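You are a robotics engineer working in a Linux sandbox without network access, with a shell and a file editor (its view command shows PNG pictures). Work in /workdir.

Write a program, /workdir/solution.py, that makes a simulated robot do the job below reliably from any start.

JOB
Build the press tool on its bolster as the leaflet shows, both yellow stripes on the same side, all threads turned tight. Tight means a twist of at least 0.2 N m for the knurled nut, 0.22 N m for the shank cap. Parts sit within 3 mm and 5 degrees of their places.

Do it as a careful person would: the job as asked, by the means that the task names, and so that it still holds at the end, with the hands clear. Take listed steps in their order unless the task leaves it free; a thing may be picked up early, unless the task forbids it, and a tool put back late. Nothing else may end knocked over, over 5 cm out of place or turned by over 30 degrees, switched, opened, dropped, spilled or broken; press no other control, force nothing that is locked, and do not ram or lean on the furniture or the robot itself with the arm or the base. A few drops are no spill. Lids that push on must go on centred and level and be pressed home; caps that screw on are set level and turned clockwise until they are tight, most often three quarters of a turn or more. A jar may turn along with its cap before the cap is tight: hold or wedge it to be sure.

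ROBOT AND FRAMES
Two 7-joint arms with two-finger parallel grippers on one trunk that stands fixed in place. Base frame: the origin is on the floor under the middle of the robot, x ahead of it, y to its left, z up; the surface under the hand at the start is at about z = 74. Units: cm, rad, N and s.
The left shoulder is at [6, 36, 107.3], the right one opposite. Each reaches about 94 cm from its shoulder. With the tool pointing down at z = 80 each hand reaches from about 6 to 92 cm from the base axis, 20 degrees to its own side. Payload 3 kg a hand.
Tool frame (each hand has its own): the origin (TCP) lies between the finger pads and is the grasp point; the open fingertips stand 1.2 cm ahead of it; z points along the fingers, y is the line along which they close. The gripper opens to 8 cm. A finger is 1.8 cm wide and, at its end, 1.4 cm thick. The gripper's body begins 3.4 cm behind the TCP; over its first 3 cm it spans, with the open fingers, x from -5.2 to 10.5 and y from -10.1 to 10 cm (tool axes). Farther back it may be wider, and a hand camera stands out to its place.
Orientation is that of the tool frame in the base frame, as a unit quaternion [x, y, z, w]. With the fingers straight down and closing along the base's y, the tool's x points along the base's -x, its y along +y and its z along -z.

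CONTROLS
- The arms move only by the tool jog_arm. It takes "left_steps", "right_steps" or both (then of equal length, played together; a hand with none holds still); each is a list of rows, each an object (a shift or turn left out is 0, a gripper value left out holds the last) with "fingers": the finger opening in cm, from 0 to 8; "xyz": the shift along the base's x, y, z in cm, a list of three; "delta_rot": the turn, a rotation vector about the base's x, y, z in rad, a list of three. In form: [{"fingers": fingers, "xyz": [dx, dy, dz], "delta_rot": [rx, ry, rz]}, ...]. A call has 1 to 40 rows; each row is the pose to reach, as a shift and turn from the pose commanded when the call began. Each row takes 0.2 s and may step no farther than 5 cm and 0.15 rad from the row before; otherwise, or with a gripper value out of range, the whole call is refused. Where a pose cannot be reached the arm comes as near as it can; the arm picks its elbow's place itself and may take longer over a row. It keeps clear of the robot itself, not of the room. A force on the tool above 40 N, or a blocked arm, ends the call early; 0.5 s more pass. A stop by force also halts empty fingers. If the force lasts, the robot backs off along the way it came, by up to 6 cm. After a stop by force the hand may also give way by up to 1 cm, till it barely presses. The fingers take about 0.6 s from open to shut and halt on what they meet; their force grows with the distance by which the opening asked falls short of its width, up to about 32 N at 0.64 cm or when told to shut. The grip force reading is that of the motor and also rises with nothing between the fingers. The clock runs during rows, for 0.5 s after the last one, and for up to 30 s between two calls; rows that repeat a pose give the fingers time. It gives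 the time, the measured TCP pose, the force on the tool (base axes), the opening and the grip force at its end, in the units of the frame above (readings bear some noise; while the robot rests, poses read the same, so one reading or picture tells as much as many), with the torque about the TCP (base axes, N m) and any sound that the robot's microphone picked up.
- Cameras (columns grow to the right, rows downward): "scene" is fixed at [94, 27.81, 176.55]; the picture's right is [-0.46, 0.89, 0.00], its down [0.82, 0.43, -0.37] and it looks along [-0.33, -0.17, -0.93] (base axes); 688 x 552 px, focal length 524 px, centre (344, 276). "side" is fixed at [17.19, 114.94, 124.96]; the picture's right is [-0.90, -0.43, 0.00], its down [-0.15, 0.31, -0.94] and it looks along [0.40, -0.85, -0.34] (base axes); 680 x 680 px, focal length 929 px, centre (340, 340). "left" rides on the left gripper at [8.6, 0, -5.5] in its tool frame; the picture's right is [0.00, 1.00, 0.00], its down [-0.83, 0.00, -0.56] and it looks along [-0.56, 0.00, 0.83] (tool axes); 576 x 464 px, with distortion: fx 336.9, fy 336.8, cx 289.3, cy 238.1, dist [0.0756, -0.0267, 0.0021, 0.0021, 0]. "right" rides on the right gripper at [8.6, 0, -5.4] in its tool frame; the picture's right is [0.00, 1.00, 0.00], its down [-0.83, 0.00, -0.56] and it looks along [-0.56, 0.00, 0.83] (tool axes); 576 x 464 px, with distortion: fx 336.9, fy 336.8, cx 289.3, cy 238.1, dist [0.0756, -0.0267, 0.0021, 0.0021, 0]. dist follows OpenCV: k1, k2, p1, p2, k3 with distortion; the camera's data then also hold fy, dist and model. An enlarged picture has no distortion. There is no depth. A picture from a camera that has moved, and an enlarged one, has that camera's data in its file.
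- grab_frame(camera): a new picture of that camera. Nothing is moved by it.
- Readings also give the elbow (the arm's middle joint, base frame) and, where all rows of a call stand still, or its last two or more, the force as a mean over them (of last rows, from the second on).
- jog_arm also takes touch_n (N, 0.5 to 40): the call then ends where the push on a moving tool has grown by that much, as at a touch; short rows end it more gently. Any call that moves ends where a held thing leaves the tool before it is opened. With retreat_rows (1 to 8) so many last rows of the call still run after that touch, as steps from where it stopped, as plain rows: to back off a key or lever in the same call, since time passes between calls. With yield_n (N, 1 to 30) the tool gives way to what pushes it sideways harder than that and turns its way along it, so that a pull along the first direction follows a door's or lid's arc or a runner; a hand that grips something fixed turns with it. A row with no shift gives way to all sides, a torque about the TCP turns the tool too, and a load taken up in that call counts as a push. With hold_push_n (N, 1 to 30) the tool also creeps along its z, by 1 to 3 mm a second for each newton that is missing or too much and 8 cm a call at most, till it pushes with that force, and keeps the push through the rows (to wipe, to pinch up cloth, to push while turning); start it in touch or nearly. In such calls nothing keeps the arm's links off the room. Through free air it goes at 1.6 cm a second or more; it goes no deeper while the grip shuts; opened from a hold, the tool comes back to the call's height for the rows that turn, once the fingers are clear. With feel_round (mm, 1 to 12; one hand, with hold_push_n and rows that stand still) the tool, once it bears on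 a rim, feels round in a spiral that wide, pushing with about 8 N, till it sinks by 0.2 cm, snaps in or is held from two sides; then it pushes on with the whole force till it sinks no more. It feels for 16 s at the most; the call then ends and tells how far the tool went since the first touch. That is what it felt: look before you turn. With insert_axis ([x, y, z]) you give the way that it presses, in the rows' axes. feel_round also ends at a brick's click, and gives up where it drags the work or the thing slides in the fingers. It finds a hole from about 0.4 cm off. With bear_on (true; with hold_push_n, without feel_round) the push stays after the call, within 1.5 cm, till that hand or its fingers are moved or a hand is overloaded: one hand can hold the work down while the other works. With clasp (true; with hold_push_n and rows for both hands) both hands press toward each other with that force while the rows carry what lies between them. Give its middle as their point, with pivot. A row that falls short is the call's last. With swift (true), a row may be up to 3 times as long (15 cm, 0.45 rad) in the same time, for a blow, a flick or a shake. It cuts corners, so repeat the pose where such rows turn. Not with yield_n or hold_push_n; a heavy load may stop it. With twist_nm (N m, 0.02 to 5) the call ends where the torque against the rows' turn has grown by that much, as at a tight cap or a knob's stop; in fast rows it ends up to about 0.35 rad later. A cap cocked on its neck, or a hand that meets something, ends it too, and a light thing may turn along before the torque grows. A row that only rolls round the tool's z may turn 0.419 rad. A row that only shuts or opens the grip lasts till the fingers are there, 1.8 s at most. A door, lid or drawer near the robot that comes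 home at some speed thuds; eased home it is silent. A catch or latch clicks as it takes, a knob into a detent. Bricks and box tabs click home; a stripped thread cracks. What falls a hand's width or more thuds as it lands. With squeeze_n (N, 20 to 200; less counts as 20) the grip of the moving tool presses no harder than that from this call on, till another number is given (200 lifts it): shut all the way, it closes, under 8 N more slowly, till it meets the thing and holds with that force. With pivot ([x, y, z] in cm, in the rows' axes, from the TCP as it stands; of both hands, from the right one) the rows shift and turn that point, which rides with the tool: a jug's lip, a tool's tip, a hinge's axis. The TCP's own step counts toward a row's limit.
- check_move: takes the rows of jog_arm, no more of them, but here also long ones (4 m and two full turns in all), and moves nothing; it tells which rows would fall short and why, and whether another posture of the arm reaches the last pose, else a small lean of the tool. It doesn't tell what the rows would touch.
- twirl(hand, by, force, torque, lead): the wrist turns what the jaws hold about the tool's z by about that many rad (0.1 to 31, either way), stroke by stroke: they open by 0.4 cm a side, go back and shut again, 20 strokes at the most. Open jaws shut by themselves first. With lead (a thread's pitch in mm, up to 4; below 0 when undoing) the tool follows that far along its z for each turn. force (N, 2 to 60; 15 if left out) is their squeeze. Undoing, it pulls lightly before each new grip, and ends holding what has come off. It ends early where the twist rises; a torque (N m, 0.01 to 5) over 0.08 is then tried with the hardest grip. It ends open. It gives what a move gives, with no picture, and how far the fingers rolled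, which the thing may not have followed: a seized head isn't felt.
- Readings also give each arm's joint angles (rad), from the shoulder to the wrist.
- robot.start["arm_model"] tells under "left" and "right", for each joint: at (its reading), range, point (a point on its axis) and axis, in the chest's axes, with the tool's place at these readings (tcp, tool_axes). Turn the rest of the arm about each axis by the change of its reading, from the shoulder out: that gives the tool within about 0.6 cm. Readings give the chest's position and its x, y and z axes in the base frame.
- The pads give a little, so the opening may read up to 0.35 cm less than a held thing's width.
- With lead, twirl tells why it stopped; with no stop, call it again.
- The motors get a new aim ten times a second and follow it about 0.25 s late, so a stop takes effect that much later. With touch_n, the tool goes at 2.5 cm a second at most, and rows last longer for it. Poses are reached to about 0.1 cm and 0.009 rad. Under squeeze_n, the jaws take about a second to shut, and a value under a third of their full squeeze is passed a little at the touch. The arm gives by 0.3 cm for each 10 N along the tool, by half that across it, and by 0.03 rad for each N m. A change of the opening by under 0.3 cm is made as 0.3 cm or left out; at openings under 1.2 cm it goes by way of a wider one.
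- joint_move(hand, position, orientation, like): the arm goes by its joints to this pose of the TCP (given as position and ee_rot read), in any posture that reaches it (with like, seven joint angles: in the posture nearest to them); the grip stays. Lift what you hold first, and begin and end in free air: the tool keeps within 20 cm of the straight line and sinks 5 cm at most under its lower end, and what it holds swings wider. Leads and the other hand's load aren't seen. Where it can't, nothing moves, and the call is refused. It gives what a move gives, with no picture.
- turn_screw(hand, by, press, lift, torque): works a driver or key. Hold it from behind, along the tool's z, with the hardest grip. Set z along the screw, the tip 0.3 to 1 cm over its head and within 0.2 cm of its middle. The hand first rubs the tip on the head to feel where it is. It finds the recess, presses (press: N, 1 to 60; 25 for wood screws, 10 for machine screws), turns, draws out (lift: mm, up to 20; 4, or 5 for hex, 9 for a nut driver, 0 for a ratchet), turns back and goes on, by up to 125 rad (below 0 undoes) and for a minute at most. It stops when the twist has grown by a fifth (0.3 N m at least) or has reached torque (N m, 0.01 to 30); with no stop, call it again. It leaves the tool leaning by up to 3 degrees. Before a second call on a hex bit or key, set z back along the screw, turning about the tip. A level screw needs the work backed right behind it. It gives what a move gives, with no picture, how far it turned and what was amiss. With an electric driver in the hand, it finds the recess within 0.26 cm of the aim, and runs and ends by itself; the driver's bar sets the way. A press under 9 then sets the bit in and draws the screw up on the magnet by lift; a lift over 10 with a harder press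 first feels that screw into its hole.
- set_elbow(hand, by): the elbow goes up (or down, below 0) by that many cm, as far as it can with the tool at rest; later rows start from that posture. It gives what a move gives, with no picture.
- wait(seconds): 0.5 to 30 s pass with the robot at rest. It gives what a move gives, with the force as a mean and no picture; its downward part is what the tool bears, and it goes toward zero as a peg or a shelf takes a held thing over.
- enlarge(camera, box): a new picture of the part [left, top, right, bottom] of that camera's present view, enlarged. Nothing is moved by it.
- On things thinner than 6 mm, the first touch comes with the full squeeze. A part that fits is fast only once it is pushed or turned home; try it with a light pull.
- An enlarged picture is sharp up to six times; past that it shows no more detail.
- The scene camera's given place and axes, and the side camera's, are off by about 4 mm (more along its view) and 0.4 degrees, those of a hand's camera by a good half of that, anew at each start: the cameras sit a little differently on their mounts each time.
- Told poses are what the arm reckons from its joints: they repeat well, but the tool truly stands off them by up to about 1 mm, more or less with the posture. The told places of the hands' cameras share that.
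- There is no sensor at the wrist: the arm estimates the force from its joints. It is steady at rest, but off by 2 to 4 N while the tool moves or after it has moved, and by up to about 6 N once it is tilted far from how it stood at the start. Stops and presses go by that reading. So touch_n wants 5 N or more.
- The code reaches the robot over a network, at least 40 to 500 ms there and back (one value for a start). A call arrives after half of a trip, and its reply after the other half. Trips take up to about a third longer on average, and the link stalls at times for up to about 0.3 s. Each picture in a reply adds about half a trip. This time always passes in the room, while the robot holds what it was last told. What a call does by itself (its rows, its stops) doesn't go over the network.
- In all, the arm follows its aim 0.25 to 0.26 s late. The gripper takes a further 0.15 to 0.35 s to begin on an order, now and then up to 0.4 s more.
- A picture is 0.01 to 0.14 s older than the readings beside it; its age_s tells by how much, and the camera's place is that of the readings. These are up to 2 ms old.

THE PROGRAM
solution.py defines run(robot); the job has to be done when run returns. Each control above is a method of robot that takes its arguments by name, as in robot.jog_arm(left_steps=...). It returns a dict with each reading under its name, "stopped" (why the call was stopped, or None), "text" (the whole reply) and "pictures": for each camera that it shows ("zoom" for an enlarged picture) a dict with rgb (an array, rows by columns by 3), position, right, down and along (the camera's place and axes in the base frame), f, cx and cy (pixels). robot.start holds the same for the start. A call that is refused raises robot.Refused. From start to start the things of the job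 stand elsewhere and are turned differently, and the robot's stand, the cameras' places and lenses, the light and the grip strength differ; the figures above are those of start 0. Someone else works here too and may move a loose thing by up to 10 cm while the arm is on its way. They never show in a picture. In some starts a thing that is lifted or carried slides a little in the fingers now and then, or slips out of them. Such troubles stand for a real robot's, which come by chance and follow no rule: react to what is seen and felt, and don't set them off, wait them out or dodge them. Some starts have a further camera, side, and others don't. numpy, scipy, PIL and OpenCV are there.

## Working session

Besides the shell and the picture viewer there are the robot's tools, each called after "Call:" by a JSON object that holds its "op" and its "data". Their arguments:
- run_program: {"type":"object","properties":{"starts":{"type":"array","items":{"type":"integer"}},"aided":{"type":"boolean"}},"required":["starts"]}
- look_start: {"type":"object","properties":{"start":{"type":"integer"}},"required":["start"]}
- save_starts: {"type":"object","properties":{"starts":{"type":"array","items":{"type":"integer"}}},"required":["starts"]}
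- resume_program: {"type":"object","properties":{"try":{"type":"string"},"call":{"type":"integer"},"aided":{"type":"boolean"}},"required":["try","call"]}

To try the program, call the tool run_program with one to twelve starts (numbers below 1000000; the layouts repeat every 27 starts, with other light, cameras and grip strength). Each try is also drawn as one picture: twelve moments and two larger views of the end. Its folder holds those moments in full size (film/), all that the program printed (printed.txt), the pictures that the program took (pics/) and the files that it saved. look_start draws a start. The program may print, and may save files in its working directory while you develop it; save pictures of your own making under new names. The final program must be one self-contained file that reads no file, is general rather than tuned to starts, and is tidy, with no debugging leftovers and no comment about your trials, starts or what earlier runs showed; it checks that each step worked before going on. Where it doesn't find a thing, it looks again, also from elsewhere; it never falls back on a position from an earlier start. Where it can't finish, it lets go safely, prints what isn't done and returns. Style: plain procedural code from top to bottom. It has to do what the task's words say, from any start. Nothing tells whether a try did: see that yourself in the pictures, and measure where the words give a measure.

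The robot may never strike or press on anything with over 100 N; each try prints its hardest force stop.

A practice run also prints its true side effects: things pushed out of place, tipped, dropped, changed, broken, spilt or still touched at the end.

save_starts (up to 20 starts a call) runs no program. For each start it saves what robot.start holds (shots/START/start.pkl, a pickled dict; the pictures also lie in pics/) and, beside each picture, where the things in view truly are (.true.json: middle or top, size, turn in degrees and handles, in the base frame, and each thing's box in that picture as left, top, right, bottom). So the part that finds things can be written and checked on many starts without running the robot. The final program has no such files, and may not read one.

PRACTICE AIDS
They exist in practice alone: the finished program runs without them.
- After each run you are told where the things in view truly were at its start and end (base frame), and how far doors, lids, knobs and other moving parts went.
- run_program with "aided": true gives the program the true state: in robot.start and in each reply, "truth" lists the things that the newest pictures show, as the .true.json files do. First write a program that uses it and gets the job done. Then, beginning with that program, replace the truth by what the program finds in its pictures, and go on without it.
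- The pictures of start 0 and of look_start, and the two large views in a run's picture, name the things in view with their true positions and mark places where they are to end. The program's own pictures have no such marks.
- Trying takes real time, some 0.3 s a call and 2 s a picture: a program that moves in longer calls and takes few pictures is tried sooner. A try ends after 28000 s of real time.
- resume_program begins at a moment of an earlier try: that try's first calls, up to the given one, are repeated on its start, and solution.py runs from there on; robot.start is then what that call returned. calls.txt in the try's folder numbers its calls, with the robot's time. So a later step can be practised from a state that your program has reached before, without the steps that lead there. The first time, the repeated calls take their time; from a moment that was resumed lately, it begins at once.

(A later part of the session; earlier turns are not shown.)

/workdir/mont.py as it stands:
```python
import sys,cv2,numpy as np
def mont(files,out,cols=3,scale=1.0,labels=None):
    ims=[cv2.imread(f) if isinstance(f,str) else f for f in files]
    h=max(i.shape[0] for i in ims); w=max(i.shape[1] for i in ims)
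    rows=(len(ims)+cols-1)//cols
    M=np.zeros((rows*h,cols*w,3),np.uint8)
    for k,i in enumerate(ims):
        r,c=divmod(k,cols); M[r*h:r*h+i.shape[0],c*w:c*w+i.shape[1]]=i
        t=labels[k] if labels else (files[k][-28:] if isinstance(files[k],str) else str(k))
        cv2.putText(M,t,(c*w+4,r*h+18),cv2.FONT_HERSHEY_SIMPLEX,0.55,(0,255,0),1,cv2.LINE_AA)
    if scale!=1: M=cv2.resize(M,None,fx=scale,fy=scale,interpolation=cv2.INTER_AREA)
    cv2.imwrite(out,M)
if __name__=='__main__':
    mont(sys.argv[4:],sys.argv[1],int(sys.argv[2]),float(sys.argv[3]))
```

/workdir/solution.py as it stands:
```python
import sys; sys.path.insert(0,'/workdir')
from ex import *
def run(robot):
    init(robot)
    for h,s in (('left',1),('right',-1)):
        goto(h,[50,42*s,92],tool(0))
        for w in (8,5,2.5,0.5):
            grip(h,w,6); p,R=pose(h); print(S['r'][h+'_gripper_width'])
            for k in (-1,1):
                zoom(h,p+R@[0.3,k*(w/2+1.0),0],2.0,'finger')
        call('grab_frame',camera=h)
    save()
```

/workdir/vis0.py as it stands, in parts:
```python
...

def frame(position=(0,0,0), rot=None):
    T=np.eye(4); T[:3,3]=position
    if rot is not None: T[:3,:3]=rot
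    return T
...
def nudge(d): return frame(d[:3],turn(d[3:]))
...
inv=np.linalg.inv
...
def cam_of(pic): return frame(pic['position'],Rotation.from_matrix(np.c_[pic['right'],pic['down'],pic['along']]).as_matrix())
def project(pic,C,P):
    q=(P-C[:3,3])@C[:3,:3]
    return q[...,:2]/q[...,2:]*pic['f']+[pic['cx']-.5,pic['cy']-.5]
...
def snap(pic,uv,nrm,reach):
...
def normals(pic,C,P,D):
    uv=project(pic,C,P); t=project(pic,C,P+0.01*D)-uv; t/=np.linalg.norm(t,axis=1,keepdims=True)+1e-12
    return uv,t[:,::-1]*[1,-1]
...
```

Call:
{"op": "run_program", "data": {"starts": [1,27]}}

```text
start 1: the program ran to its end; ended at 35 s after 28 calls; force stops 0; side effects: none; picture: runs/008_start1/film.png
truly, at the start (base frame, cm): die set bolster middle [71.2, -4.8, 77.5], turned -93.0 degrees; guide pillar middle [79.0, 30.5, 80.5], turned -90.0 degrees; dowel pin middle [79.0, 21.7, 77.1], turned -90.0 degrees; strip guide middle [83.9, 2.7, 74.4], turned 159.0 degrees; urethane spring middle [60.7, 5.0, 76.5], turned 127.0 degrees; guide pillar middle [79.0, 26.0, 80.5], turned -90.0 degrees; dowel pin middle [79.0, 18.1, 77.1], turned -90.0 degrees; strip guide middle [85.5, 17.8, 74.4], turned 161.0 degrees; urethane spring middle [82.1, -20.8, 76.5], turned -43.0 degrees; die plate middle [64.3, 15.6, 74.7], turned -36.0 degrees; stripper plate middle [52.2, -20.3, 74.5], turned -142.0 degrees; punch plate middle [77.7, -36.2, 75.4], turned 107.0 degrees; small die button middle [55.4, -7.9, 74.7], turned 88.0 degrees; thin punch middle [79.0, 14.5, 78.7], turned -90.0 degrees; large die button middle [68.2, 24.1, 74.7], turned -66.0 degrees; thick punch middle [79.0, 10.5, 78.7], turned -90.0 degrees
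truly, at the end (base frame, cm): die set bolster middle [71.2, -4.8, 77.5], turned -93.0 degrees; guide pillar middle [79.0, 30.5, 80.5], turned -90.0 degrees; dowel pin middle [79.0, 21.7, 77.1], turned -90.0 degrees; strip guide middle [83.9, 2.7, 74.4], turned 159.0 degrees; urethane spring middle [60.7, 5.0, 76.5], turned 127.0 degrees; guide pillar middle [79.0, 26.0, 80.5], turned -90.0 degrees; dowel pin middle [79.0, 18.1, 77.1], turned -90.0 degrees; strip guide middle [85.5, 17.8, 74.4], turned 161.0 degrees; urethane spring middle [82.1, -20.8, 76.5], turned -43.0 degrees; die plate middle [64.3, 15.6, 74.7], turned -36.0 degrees; stripper plate middle [52.2, -20.3, 74.5], turned -142.0 degrees; punch plate middle [77.7, -36.2, 75.4], turned 107.0 degrees; small die button middle [55.4, -7.9, 74.7], turned 88.0 degrees; thin punch middle [79.0, 14.5, 78.7], turned -90.0 degrees; large die button middle [68.2, 24.1, 74.7], turned -66.0 degrees; thick punch middle [79.0, 10.5, 78.7], turned -90.0 degrees
7.99
4.99
2.5
0.41
7.99
4.99
2.5
0.41

start 27: the program ran to its end; ended at 28 s after 28 calls; force stops 0; side effects: none; picture: runs/008_start27/film.png
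truly, at the start (base frame, cm): die set bolster middle [70.3, 4.3, 77.5], turned -100.0 degrees; guide pillar middle [84.1, 39.9, 80.5], turned -105.0 degrees; dowel pin middle [81.8, 31.4, 77.1], turned -105.0 degrees; strip guide middle [59.2, 17.1, 74.4], turned -11.0 degrees; urethane spring middle [65.8, -33.4, 76.5], turned -115.0 degrees; guide pillar middle [82.9, 35.5, 80.5], turned -105.0 degrees; dowel pin middle [80.9, 27.9, 77.1], turned -105.0 degrees; strip guide middle [92.1, 34.3, 74.4], turned 4.0 degrees; urethane spring middle [65.3, -25.6, 76.5], turned -47.0 degrees; die plate middle [65.8, 29.1, 74.7], turned 111.0 degrees; stripper plate middle [63.8, -13.6, 74.5], turned 100.0 degrees; punch plate middle [80.2, -15.3, 75.4], turned 32.0 degrees; small die button middle [69.5, 42.0, 74.7], turned -115.0 degrees; thin punch middle [80.0, 24.4, 78.7], turned -105.0 degrees; large die button middle [56.1, 9.2, 74.7], turned -163.0 degrees; thick punch middle [79.0, 20.6, 78.7], turned -105.0 degrees
truly, at the end (base frame, cm): die set bolster middle [70.3, 4.3, 77.5], turned -100.0 degrees; guide pillar middle [84.1, 39.9, 80.5], turned -105.0 degrees; dowel pin middle [81.8, 31.4, 77.1], turned -105.0 degrees; strip guide middle [59.2, 17.1, 74.4], turned -11.0 degrees; urethane spring middle [65.8, -33.4, 76.5], turned -115.0 degrees; guide pillar middle [82.9, 35.5, 80.5], turned -105.0 degrees; dowel pin middle [80.9, 27.9, 77.1], turned -105.0 degrees; strip guide middle [92.1, 34.3, 74.4], turned 4.0 degrees; urethane spring middle [65.3, -25.6, 76.5], turned -47.0 degrees; die plate middle [65.8, 29.1, 74.7], turned 111.0 degrees; stripper plate middle [63.8, -13.6, 74.5], turned 100.0 degrees; punch plate middle [80.2, -15.3, 75.4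], turned 32.0 degrees; small die button middle [69.5, 42.0, 74.7], turned -115.0 degrees; thin punch middle [80.0, 24.4, 78.7], turned -105.0 degrees; large die button middle [56.1, 9.2, 74.7], turned -163.0 degrees; thick punch middle [79.0, 20.6, 78.7], turned -105.0 degrees
8.0
5.0
2.5
0.4
8.0
5.0
2.5
0.4
```

```bash
cd /workdir; cat > geo5.py <<'E'
from geo import *
from ex import tool
mounts=pickle.load(open('mounts.pkl','rb'))
# told mount in the tool frame: average over the multi-view shots
told={}
for h in ('left','right'):
    M=[inv(frame(s['p'],s['R']))@cam_of(s['pic']) for r in ('007_start1','007_start27','006_start0') for s in pickle.load(open(f'runs/{r}/shots.pkl','rb')) if s['hand']==h]
    told[h]=frame(np.mean([m[:3,3] for m in M],0),Rotation.from_matrix([m[:3,:3] for m in M]).mean().as_matrix())
    print(h,told[h][:3,3],np.std([m[:3,3] for m in M],0),told[h][:3,:3].T.round(5).tolist())
S=[]
for st in (1,27):
    for i,s in enumerate(pickle.load(open(f'runs/008_start{st}/shots.pkl','rb'))):
        s['M']=told[s['hand']]@nudge(mounts[f'007_start{st}',s['hand']]); s['k']=(-1,1)[i%2]; s['g']=(st==27)*2+(s['hand']=='right'); S.append(s)
old=[s for s in pickle.load(open('runs/007_start1/shots.pkl','rb')) if s['tag']=='finger' and s['hand']=='left']
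M=S[0]['M']
def tri(pts):
    def f(X): return np.concatenate([project(old[i]['pic'],M,np.array([X[0],-(X[1]+old[i]['w']/2),X[2]]))-np.array(uv) for i,uv in pts.items()])
    o=least_squares(f,[0,1,0]); return o.x,np.abs(o.fun).max()
if __name__=='__main__':
  for n,p in dict(A={0:(198,156),2:(221,154),4:(237,153),6:(268,154)},C={0:(216,158),2:(240,156),4:(256,155),6:(287,156)},D={0:(290,294),2:(291,292),4:(290,291),6:(299,290)},E={0:(401,291),2:(400,290),4:(397,289)},F={0:(127,157),2:(150,156),4:(165,155),6:(196,156)},G={0:(107,158),2:(131,157),4:(146,156),6:(176,157)}).items(): print(n,*tri(p))
  mont([S[i]['pic']['rgb'][:,:,::-1] for i in (0,5,16,29)],'v/a.png',2,1)
E
python3 geo5.py
```

```text
left [ 8.629 -0.023 -5.276] [0.029 0.032 0.046] [[0.00018, 1.0, 0.0001], [-0.82648, 0.00021, -0.56297], [-0.56297, 2e-05, 0.82648]]
right [ 8.581 -0.025 -5.398] [0.029 0.035 0.036] [[-0.00045, 1.0, 9e-05], [-0.82662, -0.00032, -0.56276], [-0.56276, -0.00033, 0.82662]]
A [ 1.075  0.84  -0.714] 6.844704937507913
C [ 1.077  0.712 -0.729] 6.802735921077215
D [-0.578  0.704 -0.743] 5.088645103021236
E [-0.876  0.006 -0.563] 0.7408021839732442
F [ 1.045  1.321 -0.712] 6.966397254842661
G [ 1.039  1.45  -0.716] 6.430338627403614
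```

View /workdir/v/a.png

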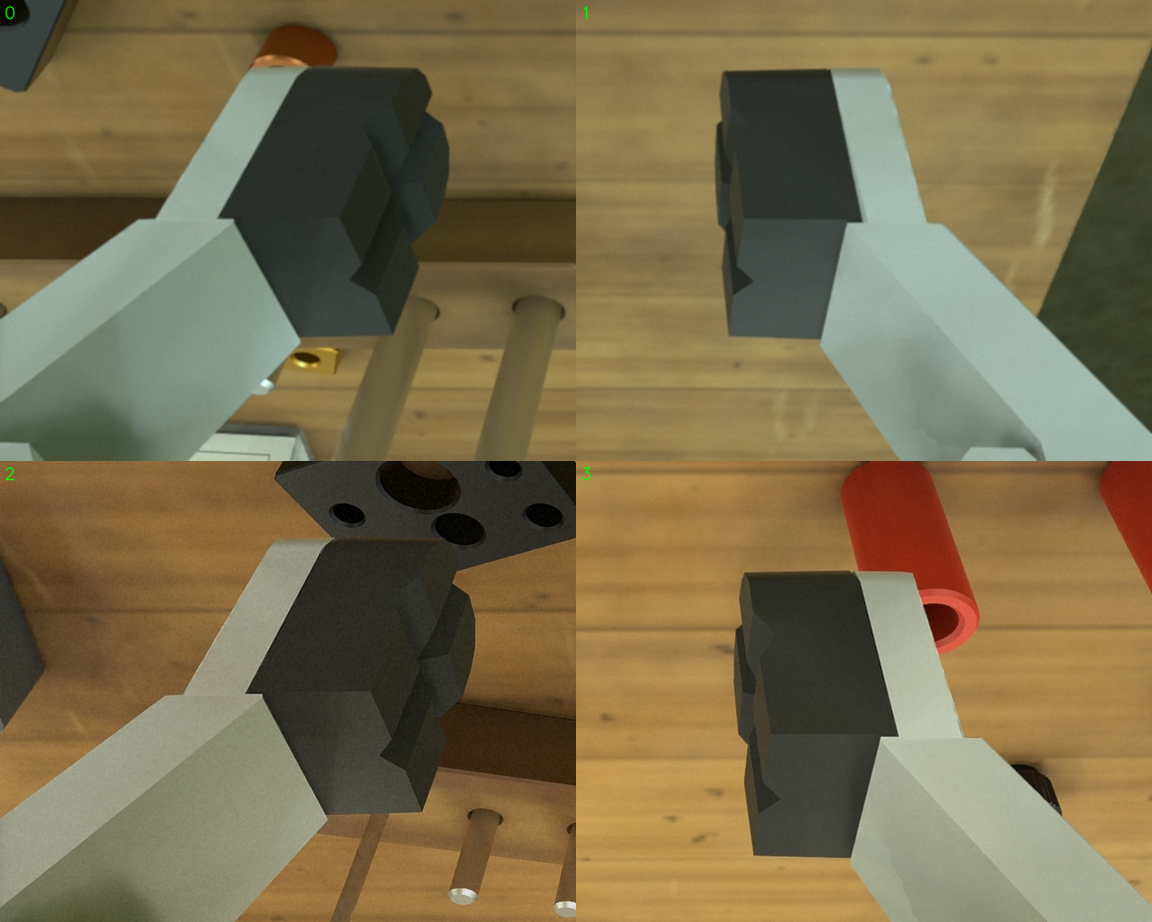

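```bash
cd /workdir; cat > geo6.py <<'E'
from geo5 import *
S=[s for s in S if s['w']>2]
seg=np.array([
 [[.88,.86,-.5],[.88,.86,.85]],     # pad / finger
 [[.88,1.36,-.5],[.88,1.36,.85]],   # outer side
 [[.80,.1,1.1],[.80,1.25,1.1]],     # tip
 [[-.876,.08,-.56],[-.876,.68,-.56]], # pad's far back edge
 [[.75,.74,-.63],[-.75,.74,-.63]],  # knuckle's inner edge
 [[-.9,.8,-.72],[-.98,1.4,-1.6]],   # far flank
 [[.9,1.56,-.72],[.98,2.3,-1.8]],   # outer flank
])
def pts(seg,s,n=14):
    u=np.linspace(0,1,n)[None,:,None]; P=(seg[:,:1]*(1-u)+seg[:,1:]*u).reshape(-1,3); D=np.repeat(seg[:,1]-seg[:,0],n,0)
    m=np.array([1,s['k'],1]); return (P+[0,s['w']/2,0])*m,D*m
x=np.zeros(seg.size+24)
for it,reach in enumerate((25,20,12,8,5,4,3,3)):
    obs=[]
    def un(x): return seg+x[:seg.size].reshape(seg.shape),x[seg.size:].reshape(4,6)
    sg,dm=un(x)
    for s in S:
        P,D=pts(sg,s); uv,n=normals(s['pic'],s['M']@nudge(dm[s['g']]),P,D); ok=(uv>5).all(1)&(uv<[570,455]).all(1)
        off,w=snap(s['pic'],uv,n,reach); obs.append((uv+n*off[:,None],n,np.sqrt(w*ok/(1+(off/(reach*.4))**2))))
    def f(x):
        sg,dm=un(x); r=[x[:seg.size]/.1,(dm/([.02]*3+[.001]*3)).ravel()*(1 if it>2 else 100)]
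        for s,(tg,n,w) in zip(S,obs): r.append(((project(s['pic'],s['M']@nudge(dm[s['g']]),pts(sg,s)[0])-tg)*n).sum(1)*w*.2)
        return np.concatenate(r)
    o=least_squares(f,x); x=o.x
sg,dm=un(x); print(sg.round(3).tolist()); print(dm*[1,1,1,100,100,100]); r=o.fun[len(x):].reshape(len(S),len(seg),-1)*5; print(np.sqrt((r**2).mean((0,2))))
print(np.array([r[[i for i,s in enumerate(S) if s['k']==k]].mean((0,2)) for k in (-1,1)]))
pickle.dump(sg,open('finger.pkl','wb'))
ims=[]
for i in (0,5,12,23):
    s=S[i]; im=s['pic']['rgb'][:,:,::-1].copy()
    for u in project(s['pic'],s['M']@nudge(dm[s['g']]),pts(sg,s)[0]): cv2.circle(im,tuple(int(v) for v in u*16),24,(0,0,255),-1,cv2.LINE_AA,4)
    ims.append(im)
mont(ims,'v/a.png',2,1)
# self calibration from told
for g in range(4):
  for ws in ((8,),(8,2.5)):
    G=[s for s in S if s['g']==g and min(abs(s['w']-w) for w in ws)<.1]; M0=told[G[0]['hand']]; M=G[0]['M']
    for reach in (12,8,5,3,3):
        A=[];b=[]
        for s in G:
            P,D=pts(sg,s); uv,n=normals(s['pic'],M,P,D); ok=(uv>5).all(1)&(uv<[570,455]).all(1)
            off,w=snap(s['pic'],uv,n,reach); w=np.sqrt(w*ok/(1+(off/(reach*.4))**2))
            A.append(np.stack([((project(s['pic'],M@nudge(e*1e-5),P)-uv)*n).sum(1)/1e-5 for e in np.eye(6)],1)*w[:,None]); b.append(off*w)
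        A=np.vstack(A); M=M@nudge(np.linalg.solve(A.T@A,A.T@np.concatenate(b)))
    E=M@inv(G[0]['M']); print(g,ws,'tcp err',E[:3,3],'rot mrad',Rotation.from_matrix(E[:3,:3]).as_rotvec()*1e3)
E
python3 geo6.py | tail -n +3
```

```text
[[[0.886, 0.94, -0.5], [0.882, 0.943, 0.85]], [[0.89, 1.434, -0.499], [0.887, 1.422, 0.851]], [[0.75, 0.101, 1.047], [0.764, 1.251, 1.061]], [[-0.873, 0.08, -0.555], [-0.879, 0.68, -0.568]], [[0.75, 0.798, -0.611], [-0.75, 0.796, -0.615]], [[-0.886, 0.842, -0.697], [-0.988, 1.383, -1.609]], [[0.927, 1.597, -0.696], [0.989, 2.277, -1.814]]]
[[ 0.002 -0.005  0.006  0.02   0.016  0.062]
 [-0.006 -0.015  0.023  0.045 -0.015 -0.013]
 [ 0.004  0.018 -0.026 -0.049  0.001 -0.012]
 [ 0.003  0.001 -0.003 -0.01   0.015  0.045]]
[0.494 0.491 0.509 0.228 0.403 0.445 0.567]
[[ 0.007  0.02  -0.158 -0.022 -0.021  0.029  0.13 ]
 [ 0.029  0.032 -0.058 -0.018  0.082 -0.13  -0.088]]
0 (8,) tcp err [0.001 0.01  0.011] rot mrad [1.826 1.046 4.636]
0 (8, 2.5) tcp err [0.002 0.003 0.009] rot mrad [-0.049  0.245  1.723]
1 (8,) tcp err [ 0.001 -0.008  0.033] rot mrad [-0.023 -2.679 -0.746]
1 (8, 2.5) tcp err [ 0.001 -0.007  0.033] rot mrad [ 0.135 -3.154 -0.508]
2 (8,) tcp err [ 0.013  0.017 -0.112] rot mrad [ 3.053 -1.946  6.049]
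2 (8, 2.5) tcp err [ 0.011  0.006 -0.112] rot mrad [ 0.764 -2.186  2.408]
3 (8,) tcp err [ 0.002 -0.001 -0.005] rot mrad [-1.219 -0.773 -0.193]
3 (8, 2.5) tcp err [ 0.001  0.004 -0.004] rot mrad [-0.05  -1.036  1.671]
```

View /workdir/v/a.png

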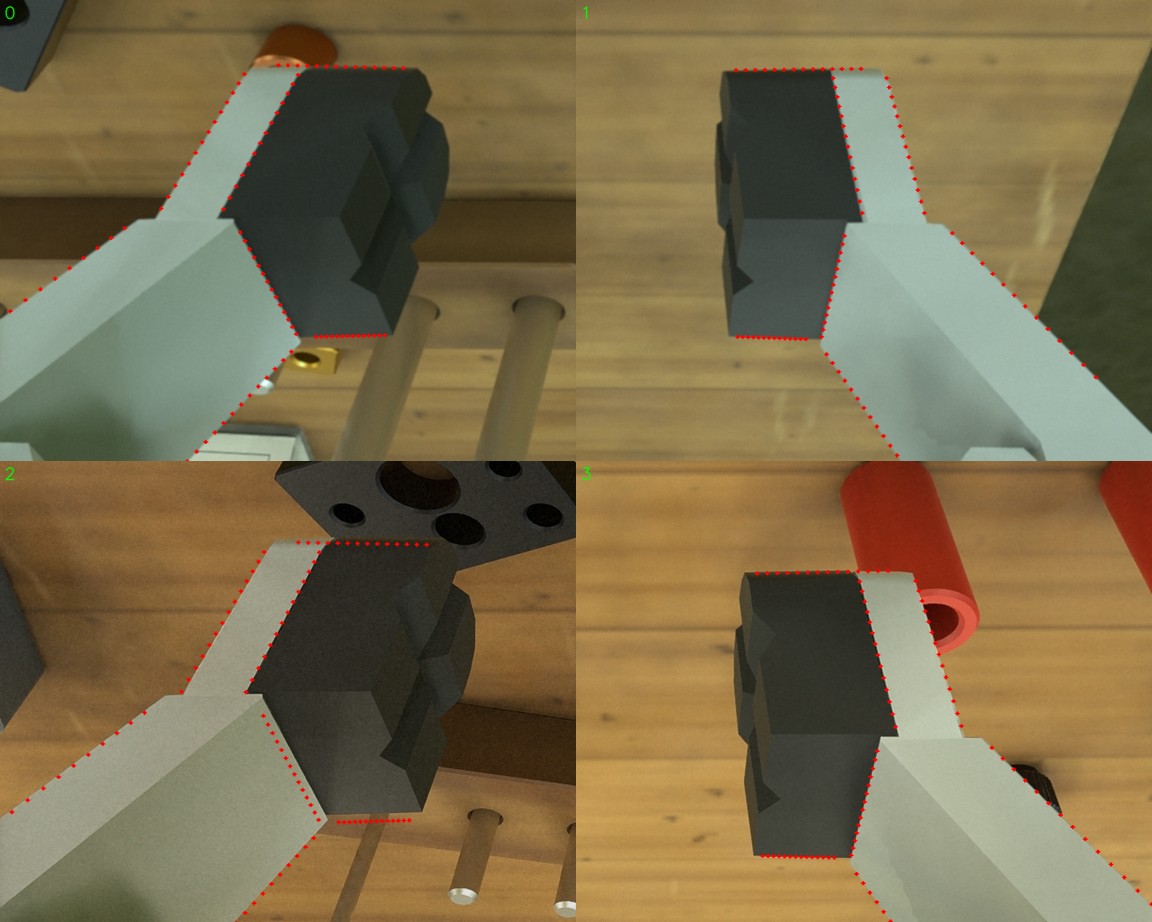

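```bash
cd /workdir; sed -i 's/(dm\/(\[.02\]\*3+\[.001\]\*3)).ravel()\*(1 if it>2 else 100)/(dm\/([.05]*3+[.0015]*3)).ravel()*(1 if it>1 else 100)/; s/enumerate((25,20,12,8,5,4,3,3))/enumerate((25,20,20,20,12,8,5,4,3,3))/' geo6.py; python3 geo6.py | tail -n +3
```

```text
[[[0.889, 0.94, -0.5], [0.882, 0.943, 0.85]], [[0.887, 1.435, -0.499], [0.886, 1.422, 0.851]], [[0.758, 0.101, 1.054], [0.773, 1.251, 1.068]], [[-0.866, 0.08, -0.544], [-0.873, 0.68, -0.557]], [[0.75, 0.8, -0.594], [-0.75, 0.798, -0.597]], [[-0.895, 0.849, -0.692], [-0.99, 1.388, -1.606]], [[0.92, 1.606, -0.691], [0.985, 2.282, -1.81]]]
[[ 0.004 -0.009  0.02   0.036  0.008  0.083]
 [-0.007 -0.024  0.04   0.016 -0.008 -0.024]
 [ 0.008  0.042 -0.081 -0.067 -0.02   0.063]
 [ 0.005 -0.004  0.009  0.009  0.005  0.068]]
[0.468 0.438 0.478 0.122 0.235 0.184 0.334]
[[-0.002 -0.003 -0.151  0.005  0.014 -0.023  0.015]
 [ 0.008  0.035 -0.113  0.005  0.005 -0.032  0.005]]
0 (8,) tcp err [-0.001  0.01   0.025] rot mrad [1.803 2.748 4.616]
0 (8, 2.5) tcp err [0.    0.003 0.024] rot mrad [-0.051  1.833  1.741]
1 (8,) tcp err [-0.001 -0.009  0.047] rot mrad [-0.226 -1.161 -1.051]
1 (8, 2.5) tcp err [-0.001 -0.007  0.047] rot mrad [ 0.148 -1.709 -0.468]
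2 (8,) tcp err [ 0.011  0.017 -0.098] rot mrad [ 3.126 -0.243  6.129]
2 (8, 2.5) tcp err [ 0.009  0.006 -0.097] rot mrad [ 0.766 -0.692  2.322]
3 (8,) tcp err [ 0.001 -0.002  0.01 ] rot mrad [-1.357  0.436 -0.417]
3 (8, 2.5) tcp err [-0.001  0.004  0.01 ] rot mrad [-0.051  0.216  1.653]
```

```bash
cd /workdir; cat > src/1_shapes.py <<'E'
"""Builds the press tool on its bolster, step by step as the leaflet shows.

Lengths are in cm and angles in rad. A pose is a 4 x 4 matrix in the robot's base frame; the
frame of a part has its origin in the middle of the part's underside.
"""
from types import SimpleNamespace

import cv2
import numpy as np
from numpy.linalg import inv, norm
from scipy import ndimage
from scipy.spatial.transform import Rotation


# ---------------------------------------------------------------- poses

def turn(vector):
    return Rotation.from_rotvec(vector).as_matrix()


def frame(position=(0, 0, 0), rotation=None):
    pose = np.eye(4)
    pose[:3, 3] = position
    if rotation is not None:
        pose[:3, :3] = rotation
    return pose


def level(x, y, z, yaw=0.0):
    return frame((x, y, z), turn((0, 0, yaw)))


def nudge(change):
    return frame(change[:3], turn(change[3:]))


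def shifted(pose, shift):
    return frame(shift) @ pose


def raised(pose, height):
    return shifted(pose, (0, 0, height))


def carry(pose, points):
    return np.asarray(points, float) @ pose[:3, :3].T + pose[:3, 3]


def turn_between(a, b):
    """The rotation vector, in base axes, that takes pose a to pose b."""
    return Rotation.from_matrix(b[:3, :3] @ a[:3, :3].T).as_rotvec()


def yaw_of(pose):
    return np.arctan2(pose[1, 0], pose[0, 0])


def wrap(angle):
    return (angle + np.pi) % (2 * np.pi) - np.pi


def grid(*axes):
    return np.stack(np.meshgrid(*axes, indexing="ij"), -1).reshape(-1, len(axes))


def span(half, step):
    count = int(round(half / step))
    return np.arange(-count, count + 1) * step


# ---------------------------------------------------------------- the parts

def rod(radius, foot, top, chamfer, x=0.0, y=0.0):
    return "rod", x, y, radius, radius, radius, foot, top, chamfer


def bore(radius, foot, top, chamfer, x=0.0, y=0.0):
    return "bore", x, y, radius, radius, radius, foot, top, chamfer


def slab(length, width, corner, foot, top, chamfer, x=0.0, y=0.0):
    return "slab", x, y, length / 2, width / 2, corner, foot, top, chamfer


SIDES = (-1, 1)
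PILLAR_X, PIN_X, STUD_Y, DOWEL_Y, THICK_Y, THIN_Y = 6.8, 2.7, 0.6, -1.6, 0.9, -1.2


def pin_bores(top, chamfer, xs=(-PIN_X, PIN_X)):
    return [bore(radius, 0, top, chamfer, x, y) for x in xs for radius, y in ((0.435, STUD_Y), (0.515, DOWEL_Y))]


def punch_bores(thick, thin, top, chamfer):
    return [bore(thick, 0, top, chamfer, 0, THICK_Y), bore(thin, 0, top, chamfer, 0, THIN_Y)]


SHAPES = {
    "bolster": [slab(18, 9, 0.8, 0, 2.4, 0.08)] + punch_bores(0.78, 0.38, 2.4, 0.1) + [
        piece for s in SIDES for piece in (
            rod(1.5, 2.3, 3.8, 0.1, s * PILLAR_X), bore(0.795, 0.8, 3.8, 0.155, s * PILLAR_X),
            rod(0.4, 2.275, 7.0, 0.125, s * PIN_X, STUD_Y), bore(0.5, 0.8, 2.4, 0.1, s * PIN_X, DOWEL_Y))],
    "rack": [slab(24, 5.5, 0.3, 0, 2.8, 0.08)],
    "dowel": [rod(0.5, 0, 4.6, 0.15)],
    "die plate": [slab(7.6, 5.6, 0.3, 0, 1.4, 0.06)] + pin_bores(1.4, 0.09) + punch_bores(1.12, 0.72, 1.4, 0.06),
    "large button": [rod(1.1, 0, 1.4, 0.1), bore(0.71, 0, 1.4, 0.03)],
    "small button": [rod(0.7, 0, 1.4, 0.1), bore(0.31, 0, 1.4, 0.03)],
    "guide": [slab(2.2, 5.6, 0.3, 0, 0.8, 0.06)] + pin_bores(0.8, 0.11, xs=(0,)),
    "stripper": [slab(7.6, 5.6, 0.3, 0, 1.0, 0.06)] + pin_bores(1.0, 0.13) + punch_bores(0.74, 0.34, 1.0, 0.13),
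    "nut": [rod(1.21, 0, 1.3, 0.08), bore(0.41, 0, 1.3, 0.07)],
    "pillar": [rod(0.8, 0, 11.4, 0.25)],
    "spring": [rod(1.4, 0, 5.0, 0.12), bore(0.845, 0, 5.0, 0.12)],
    "punch plate": [slab(17.2, 5.2, 1.0, 0, 1.6, 0.1), rod(2.2, 1.44, 2.8, 0.16)] + punch_bores(0.71, 0.31, 2.8, 0.13)
    + [bore(0.82, 0, 1.6, 0.0, s * PILLAR_X) for s in SIDES],
    "thick punch": [rod(0.7, 0, 7.1, 0.08), rod(0.95, 7.0, 7.8, 0.06)],
    "thin punch": [rod(0.3, 0, 7.1, 0.08), rod(0.6, 7.0, 7.8, 0.06)],
    "cap": [rod(2.7, 0, 2.6, 0.12), rod(1.25, 2.45, 5.4, 0.15)],
}
ROUND = {kind for kind, shape in SHAPES.items() if shape[0][0] == "rod"}
HEIGHT = {kind: max(piece[7] for piece in shape) for kind, shape in SHAPES.items()}
RADIUS = {kind: max(piece[3] if kind in ROUND else np.hypot(piece[3], piece[4]) for piece in shape)
          for kind, shape in SHAPES.items()}


def depth_inside(shape, points):
    """How far the points lie inside the shape (below 0: outside)."""
    solid = np.full(points.shape[:-1], np.inf)
    hollow = solid.copy()
    for kind, x, y, half_x, half_y, corner, foot, top, chamfer in shape:
        dx = np.abs(points[..., 0] - x) - half_x + corner
        dy = np.abs(points[..., 1] - y) - half_y + corner
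        side = np.hypot(np.maximum(dx, 0), np.maximum(dy, 0)) + np.minimum(np.maximum(dx, dy), 0) - corner
        end = np.maximum(foot - points[..., 2], points[..., 2] - top)
        if kind == "bore":
            hollow = np.minimum(hollow, np.maximum(side - np.clip(end + chamfer, 0, chamfer), end - 0.1))
        else:
            solid = np.minimum(solid, np.maximum(np.maximum(side, end), (side + end + chamfer) * 0.707))
    return -np.maximum(solid, -hollow)


def lines(segments, spacing):
    """Points along straight segments, and the segments' directions there."""
    points, directions = [], []
    for a, b in np.asarray(segments, float):
        count = max(3, int(norm(b - a) / spacing))
        points.append(np.linspace(a, b, count))
        directions.append(np.tile((b - a) / norm(b - a), (count, 1)))
    return np.vstack(points), np.vstack(directions)


def rim(piece, grow, z):
    """Points and directions of the edge that runs round a piece at the height z."""
    kind, x, y, half_x, half_y, corner = piece[:6]
    if kind == "slab":
        a, b = half_x - corner, half_y - corner
        segments = [[(x - a, y + s * (half_y + grow), z), (x + a, y + s * (half_y + grow), z)] for s in SIDES]
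        segments += [[(x + s * (half_x + grow), y - b, z), (x + s * (half_x + grow), y + b, z)] for s in SIDES]
        return lines(segments, 0.25 + half_x / 40)
    angle = np.linspace(0, 2 * np.pi, int(20 + 14 * half_x), endpoint=False)
    cos, sin, zero = np.cos(angle), np.sin(angle), np.zeros(len(angle))
    return np.c_[x + (half_x + grow) * cos, y + (half_x + grow) * sin, zero + z], np.c_[-sin, cos, zero]


def edges_of(shape, eye):
    """All edges of a shape, with the outlines that its rods show toward the eye."""
    found = []
    for piece in shape:
        kind, x, y, radius, _, _, foot, top, chamfer = piece
        if kind == "bore":
            levels = {(chamfer, top), (0, top - chamfer)}
        else:
            levels = {(-chamfer, top), (0, top - chamfer), (0, foot + chamfer)}
        found += [rim(piece, grow, z) for grow, z in sorted(levels)]
        if kind == "rod":
            facing = np.arctan2(eye[1] - y, eye[0] - x)
            spread = np.arccos(min(1.0, radius / (np.hypot(eye[0] - x, eye[1] - y) + 1e-9)))
            flanks = [(x + radius * np.cos(facing + s * spread), y + radius * np.sin(facing + s * spread))
                      for s in SIDES]
            found.append(lines([[(*at, foot + chamfer + 0.1), (*at, top - chamfer - 0.1)] for at in flanks], 0.2))
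    return np.vstack([part[0] for part in found]), np.vstack([part[1] for part in found])


def face_points(kind):
    """Points on the upper faces of a part, clear of its edges."""
    found = []
    for piece in SHAPES[kind]:
        if piece[0] != "bore":
            _, x, y, half_x, half_y, _, _, top, _ = piece
            points = grid(x + np.linspace(-half_x, half_x, 15), y + np.linspace(-half_y, half_y, 15), [top - 0.3])
            on_face = (depth_inside(SHAPES[kind], points) > 0.12) & (depth_inside(SHAPES[kind], points + (0, 0, 0.4)) < 0)
            found.append(points[on_face] + (0, 0, 0.3))
    return np.vstack(found)
E
cat > src/2_fit.py <<'E'


# ---------------------------------------------------------------- fitting shapes to pictures

RAY_STEPS = np.r_[0.04, 0.08, 0.14, 0.22, np.arange(0.35, 4, 0.2), np.arange(4, 14, 0.35)]


def as_view(picture, correction=np.eye(4)):
    """An enlarged picture with its camera's corrected pose."""
    axes = Rotation.from_matrix(np.c_[picture["right"], picture["down"], picture["along"]]).as_matrix()
    rgb = np.asarray(picture["rgb"])
    return SimpleNamespace(
        rgb=rgb, camera=frame(picture["position"], axes) @ correction, f=picture["f"],
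        centre=np.array([picture["cx"] - 0.5, picture["cy"] - 0.5]), size=np.array(rgb.shape[1::-1]),
        tones=cv2.GaussianBlur(20 * np.sqrt(rgb.astype(np.float32) + 8), (0, 0), 0.8))


def project(view, points):
    local = (points - view.camera[:3, 3]) @ view.camera[:3, :3]
    return local[..., :2] / np.maximum(local[..., 2:], 0.1) * view.f + view.centre


def in_picture(view, pixels, border=4):
    return ((pixels > border) & (pixels < view.size - 1 - border)).all(-1)


def pixels_per_cm(view, point):
    return view.f / norm(point - view.camera[:3, 3])


def sample(image, pixels):
    pixels = pixels.astype(np.float32)
    return cv2.remap(image, pixels[..., 0], pixels[..., 1], cv2.INTER_LINEAR, borderMode=cv2.BORDER_REPLICATE)


def hidden(shape, points, eye):
    """Which points the shape hides from the eye, all given in the shape's frame."""
    rays = (eye - points) / norm(eye - points, axis=1, keepdims=True)
    marched = points[:, None] + rays[:, None] * RAY_STEPS[:, None]
    low = np.min([(p[1] - p[3], p[2] - p[4], p[6]) for p in shape], 0)
    high = np.max([(p[1] + p[3], p[2] + p[4], p[7]) for p in shape], 0)
    near = ((marched > low) & (marched < high)).all(-1)
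    blocked = np.zeros(near.shape, bool)
    blocked[near] = depth_inside(shape, marched[near]) > 0.008
    return blocked.any(1)


def visible_edges(shape, pose, view, others=()):
    """The shape's edges (in its own frame) that nothing hides. others holds (shape, pose) pairs."""
    points, directions = edges_of(shape, carry(inv(pose), view.camera[:3, 3]))
    for other, other_pose in [(shape, pose), *others]:
        into = inv(other_pose)
        seen = ~hidden(other, carry(into @ pose, points), carry(into, view.camera[:3, 3]))
        points, directions = points[seen], directions[seen]
    return points, directions


def project_edges(view, pose, edges):
    """The pixels of edge points, and the edges' normals in the picture."""
    pixels = project(view, carry(pose, edges[0]))
    along = project(view, carry(pose, edges[0] + 0.01 * edges[1])) - pixels
    along /= norm(along, axis=1, keepdims=True) + 1e-12
    return pixels, along[:, ::-1] * (1, -1)


def strength_of(gradient):
    return np.clip((gradient - 1.5) / (gradient + 3), 0, 1)


def snap(view, pixels, normals, reach):
    """For each point, the offset along its normal to a clear edge nearby, and that edge's strength."""
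    steps = np.arange(-int(reach) - 3, int(reach) + 4)
    across = pixels[:, None] + normals[:, None] * steps[:, None]
    along = normals[:, None, ::-1] * (1, -1)
    profile = sum(sample(view.tones, across + along * t) for t in range(-2, 3)) / 5
    gradient = norm(profile[:, 2:] - profile[:, :-2], axis=2) / 2
    before, here, after = gradient[:, :-2], gradient[:, 1:-1], gradient[:, 2:]
    peak = (here >= before) & (here > after)
    offset = steps[2:-2] + peak * 0.5 * (before - after) / np.minimum(before - 2 * here + after, -1e-6)
    strength = peak * strength_of(here) * in_picture(view, pixels)[:, None]
    best = np.arange(len(pixels)), (strength * np.exp(-0.5 * (offset / (0.6 * reach)) ** 2)).argmax(1)
    return offset[best], strength[best]


def settle(sights, pose, axes, slack, first_reach=0.15):
    """Draws a pose onto the pictures' edges. sights holds (view, edges) pairs; slack tells how far
    the pose may be off along and about the given axes. Gives the pose and how well the edges bear it out."""
    sights = [(view, edges) for view, edges in sights if len(edges[0])]
    change, seen, borne = np.zeros(6), 0, 0.0
    local, stiffness = inv(axes) @ pose, np.diag(1 / np.square(slack))
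    for reach in first_reach * np.array([1, 1, 0.6, 0.6, 0.35, 0.35, 0.2, 0.2, 0.2]):
        pose = axes @ nudge(change) @ local
        hessian, pull, seen, borne = stiffness.copy(), -stiffness @ change, 0, 0.0
        probes = [axes @ nudge(change + 1e-5 * unit) @ local for unit in np.eye(6)]
        for view, edges in sights:
            pixels, normals = project_edges(view, pose, edges)
            reach_px = max(2.0, reach * pixels_per_cm(view, pose[:3, 3]))
            offset, strength = snap(view, pixels, normals, reach_px)
            weight = 0.4 * strength / (1 + (offset / (0.5 * reach_px)) ** 2) / (1 + (reach_px / 6) ** 2)
            slope = np.stack([((project(view, carry(probe, edges[0])) - pixels) * normals).sum(1) / 1e-5
                              for probe in probes], 1)
            hessian += slope.T @ (slope * weight[:, None])
            pull += slope.T @ (weight * offset)
            seen += in_picture(view, pixels).sum()
            borne += (np.minimum(2 * strength, 1) * np.exp(-0.5 * (offset / max(1.2, 0.5 * reach_px)) ** 2)).sum()
        change = change + np.linalg.solve(hessian, pull)
    return axes @ nudge(change) @ local, borne / max(seen, 25)


def edge_maps(view, blur):
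    """For each of eight directions, how clearly the picture shows an edge across it within blur pixels."""
    dx, dy = cv2.Sobel(view.tones, cv2.CV_32F, 1, 0) / 8, cv2.Sobel(view.tones, cv2.CV_32F, 0, 1) / 8
    a = cv2.blur((dx * dx - dy * dy).sum(2), (3, 3))
    b = cv2.blur((2 * dx * dy).sum(2), (3, 3))
    size = 2 * int(np.ceil(blur)) + 1
    disc = cv2.getStructuringElement(cv2.MORPH_ELLIPSE, (size, size))
    maps = []
    for angle in np.arange(8) * np.pi / 4:
        aligned = np.float32(np.cos(angle)) * a + np.float32(np.sin(angle)) * b
        across = np.maximum(aligned - 0.6 * np.hypot(a, b), 0) / 0.4
        maps.append(cv2.blur(cv2.dilate(strength_of(np.sqrt(across)), disc), (size, size)))
    return np.pad(np.array(maps), ((0, 0), (1, 1), (1, 1)), constant_values=0.1)


def search(view, tries, shifts, step):
    """Tries each (pose, edges) pair at each shift, and gives the poses with their scores, best first."""
    maps = edge_maps(view, 0.5 * step * pixels_per_cm(view, tries[0][0][:3, 3]))
    results = []
    for pose, (points, directions) in tries:
        if len(points) == 0:
            continue
        keep = np.linspace(0, len(points) - 1, min(len(points), 240)).astype(int)
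        _, normals = project_edges(view, pose, (points[keep], directions[keep]))
        sector = np.rint(np.arctan2(normals[:, 1], normals[:, 0]) / np.pi * 8).astype(int) % 8
        pixels = project(view, carry(pose, points[keep]) + shifts[:, None])
        pixels = np.clip(np.rint(pixels).astype(int) + 1, 0, view.size + 1)
        scores = maps[sector, pixels[..., 1], pixels[..., 0]].mean(1)
        results.append((scores.max(), shifted(pose, shifts[scores.argmax()])))
    return sorted(results, key=lambda result: -result[0])


def fit_standing(kind, pose, views, doubt, yaw_doubt, others=(), z_slack=0.1):
    """Finds an upright part within doubt of the pose and within yaw_doubt of its yaw."""
    shape, own = SHAPES[kind], frame(pose[:3, 3])
    yaw_doubt = 0 if kind in ROUND else yaw_doubt
    step = max(0.06, doubt / 16, yaw_doubt * RADIUS[kind] / 30)
    tries = [pose @ level(0, 0, 0, yaw) for yaw in span(yaw_doubt, 1.5 * step / RADIUS[kind])]
    if yaw_doubt < 0.3:
        edges = visible_edges(shape, pose, views[0], others)
        tries = [(turned, edges) for turned in tries]
    else:
        tries = [(turned, visible_edges(shape, turned, views[0], others)) for turned in tries]
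    results = search(views[0], tries, grid(span(doubt, step), span(doubt, step), [0]), step)
    if not results:
        return pose, 0.0
    seeds = [results[0][1]] + [found for _, found in results if abs(wrap(yaw_of(found) - yaw_of(results[0][1]))) > 1][:1]
    slack = np.array([1, 1, z_slack, 0.003, 0.003, 1e-5 if kind in ROUND else 0.1])
    fits = []
    for found in seeds:
        for reach in (2 * step, 0.1):
            sights = [(view, visible_edges(shape, found, view, others)) for view in views]
            found, support = settle(sights, found, frame(found[:3, 3]), slack, reach)
        fits.append((found, support))
    return max(fits, key=lambda fit: fit[1])
E
sed -i 's/shape, own = SHAPES\[kind\], frame(pose\[:3, 3\])/shape = SHAPES[kind]/' src/2_fit.py
cat > build.py <<'E'
import glob,sys
src=''.join(open(f).read() for f in sorted(glob.glob('/workdir/src/[0-9]*.py')))
open('/workdir/lib.py','w').write(src)
if len(sys.argv)>1:
    open('/workdir/solution.py','w').write(src+''.join('\n\n'+open(f).read() for f in sys.argv[1:] if f!='final'))
E
python3 build.py; cat > t_col.py <<'E'
from lib import *
import pickle,json,os
import collections
NAME={'die set bolster':'bolster','guide pillar':'pillar','dowel pin':'dowel','strip guide':'guide','urethane spring':'spring','die plate':'die plate','stripper plate':'stripper','punch plate':'punch plate','small die button':'small button','large die button':'large button','thin punch':'thin punch','thick punch':'thick punch'}
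def truth(s):
    T={}
    for c in ('scene','left','right','side'):
        f=f'/workdir/shots/{s}/pics/000_{c}.true.json'
        if os.path.exists(f):
            for t in json.load(open(f))['things']: T[t['name'],tuple(t['centre'])]=(NAME[t['name']],level(*t['centre'][:2],t['foot_top_z'][0],np.radians(t['yaw'])))
    return list(T.values())
if __name__=='__main__':
  np.set_printoptions(precision=2,suppress=True,linewidth=200)
  C=collections.defaultdict(list)
  for s in list(range(20))+[27,28,45,54]:
    d=pickle.load(open(f'shots/{s}/start.pkl','rb')); p=d['pictures']['scene']; v=as_view(p)
    if 'dist' in p: print(s,'dist',p['dist'])
    pts=grid(np.arange(52,90,.5),np.arange(-30,40,.5),[74]); uv=project(v,pts); uv=uv[in_picture(v,uv)]
    L=np.log(sample(v.rgb.astype(np.float32),uv[None])[0]+3); F=np.c_[L[:,0]-L[:,1],L[:,2]-L[:,1],L[:,1]]
    w=F[(F[:,0]-F[:,1]>.4)]; m=np.median(w,0); print(s,m,np.percentile(w,[3,97],axis=0).ravel()-np.r_[m,m])
    for k,T in truth(s):
        if k in ('pillar','dowel','thin punch','thick punch'): continue
        T2,q=fit_standing(k,T,[v],1.5,0.0,z_slack=1e-3)
        uv=project(v,carry(T2,face_points(k))); L=np.log(np.median(sample(v.rgb.astype(np.float32),uv[None])[0],0)+3)
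        if q>.5: C[k].append(np.r_[L[0]-L[1],L[2]-L[1],L[1]]-m)
  for k in C: print(k,len(C[k]),*np.percentile(C[k],[5,25,50,75,95],axis=0))
E
python3 t_col.py
```

```text
0 [ 0.34 -0.57  4.62] [-0.05 -0.07 -0.48  0.04  0.17  0.2 ]
1 [ 0.31 -0.48  4.5 ] [-0.06 -0.15 -0.67  0.1   0.16  0.26]
2 [ 0.29 -0.55  4.64] [-0.06 -0.07 -0.4   0.04  0.17  0.25]
3 [ 0.3  -0.55  4.71] [-0.04 -0.1  -0.42  0.05  0.13  0.19]
4 [ 0.34 -0.55  4.72] [-0.09 -0.09 -0.52  0.05  0.19  0.28]
5 [ 0.32 -0.62  4.58] [-0.05 -0.07 -0.46  0.04  0.16  0.21]
6 [ 0.31 -0.56  4.8 ] [-0.06 -0.07 -0.58  0.05  0.18  0.21]
7 [ 0.32 -0.58  4.6 ] [-0.07 -0.1  -0.5   0.05  0.18  0.28]
8 [ 0.34 -0.6   4.7 ] [-0.16 -0.1  -0.61  0.04  0.22  0.29]
9 [ 0.31 -0.57  4.79] [-0.06 -0.07 -0.46  0.04  0.15  0.19]
10 [ 0.28 -0.54  4.75] [-0.06 -0.09 -0.46  0.05  0.17  0.24]
11 [ 0.3  -0.56  4.74] [-0.06 -0.08 -0.47  0.05  0.14  0.26]
12 [ 0.31 -0.59  4.65] [-0.06 -0.1  -0.47  0.05  0.19  0.26]
13 [ 0.34 -0.58  4.66] [-0.06 -0.07 -0.5   0.05  0.19  0.2 ]
14 [ 0.27 -0.59  4.84] [-0.05 -0.1  -0.62  0.08  0.16  0.18]
15 [ 0.3  -0.55  4.68] [-0.07 -0.08 -0.58  0.05  0.18  0.26]
16 [ 0.3  -0.52  4.68] [-0.05 -0.1  -0.45  0.04  0.14  0.24]
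17 [ 0.26 -0.57  4.77] [-0.06 -0.1  -0.53  0.05  0.17  0.2 ]
18 [ 0.34 -0.58  4.4 ] [-0.08 -0.09 -0.43  0.05  0.18  0.24]
19 [ 0.33 -0.58  4.81] [-0.04 -0.06 -0.41  0.05  0.16  0.2 ]
27 [ 0.3  -0.6   4.93] [-0.05 -0.08 -0.62  0.05  0.15  0.18]
28 [ 0.31 -0.57  4.74] [-0.1  -0.12 -0.57  0.06  0.19  0.25]
45 [ 0.33 -0.57  4.68] [-0.07 -0.09 -0.54  0.05  0.17  0.21]
54 [ 0.34 -0.61  4.78] [-0.06 -0.11 -0.63  0.06  0.16  0.19]
bolster 24 [-0.35  0.44 -0.05] [-0.34  0.45 -0.01] [-0.33  0.46  0.04] [-0.32  0.47  0.09] [-0.32  0.48  0.14]
guide 47 [-0.3  -0.54  0.15] [-0.26 -0.43  0.43] [-0.17 -0.13  0.69] [-0.03  0.02  0.77] [0.01 0.22 0.82]
spring 47 [ 0.48  0.17 -0.4 ] [ 0.55  0.21 -0.35] [ 0.58  0.23 -0.32] [ 0.6   0.26 -0.28] [ 0.63  0.28 -0.2 ]
die plate 23 [-0.29  0.42 -0.56] [-0.28  0.46 -0.43] [-0.27  0.48 -0.28] [-0.27  0.49 -0.2 ] [-0.25  0.5  -0.1 ]
stripper 21 [-0.29  0.35  0.45] [-0.28  0.36  0.52] [-0.27  0.38  0.53] [-0.26  0.39  0.61] [-0.26  0.42  0.69]
punch plate 23 [-0.72  0.53  0.08] [-0.68  0.77  0.1 ] [-0.61  0.78  0.12] [-0.56  0.79  0.19] [-0.27  0.81  0.37]
small button 23 [-0.2  -0.05 -0.16] [-0.1   0.02  0.02] [0.08 0.09 0.3 ] [0.13 0.21 0.59] [0.17 0.3  0.73]
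large button 23 [-0.22 -0.18 -0.58] [-0.13 -0.01  0.03] [0.02 0.1  0.22] [0.12 0.24 0.63] [0.22 0.34 0.75]
```

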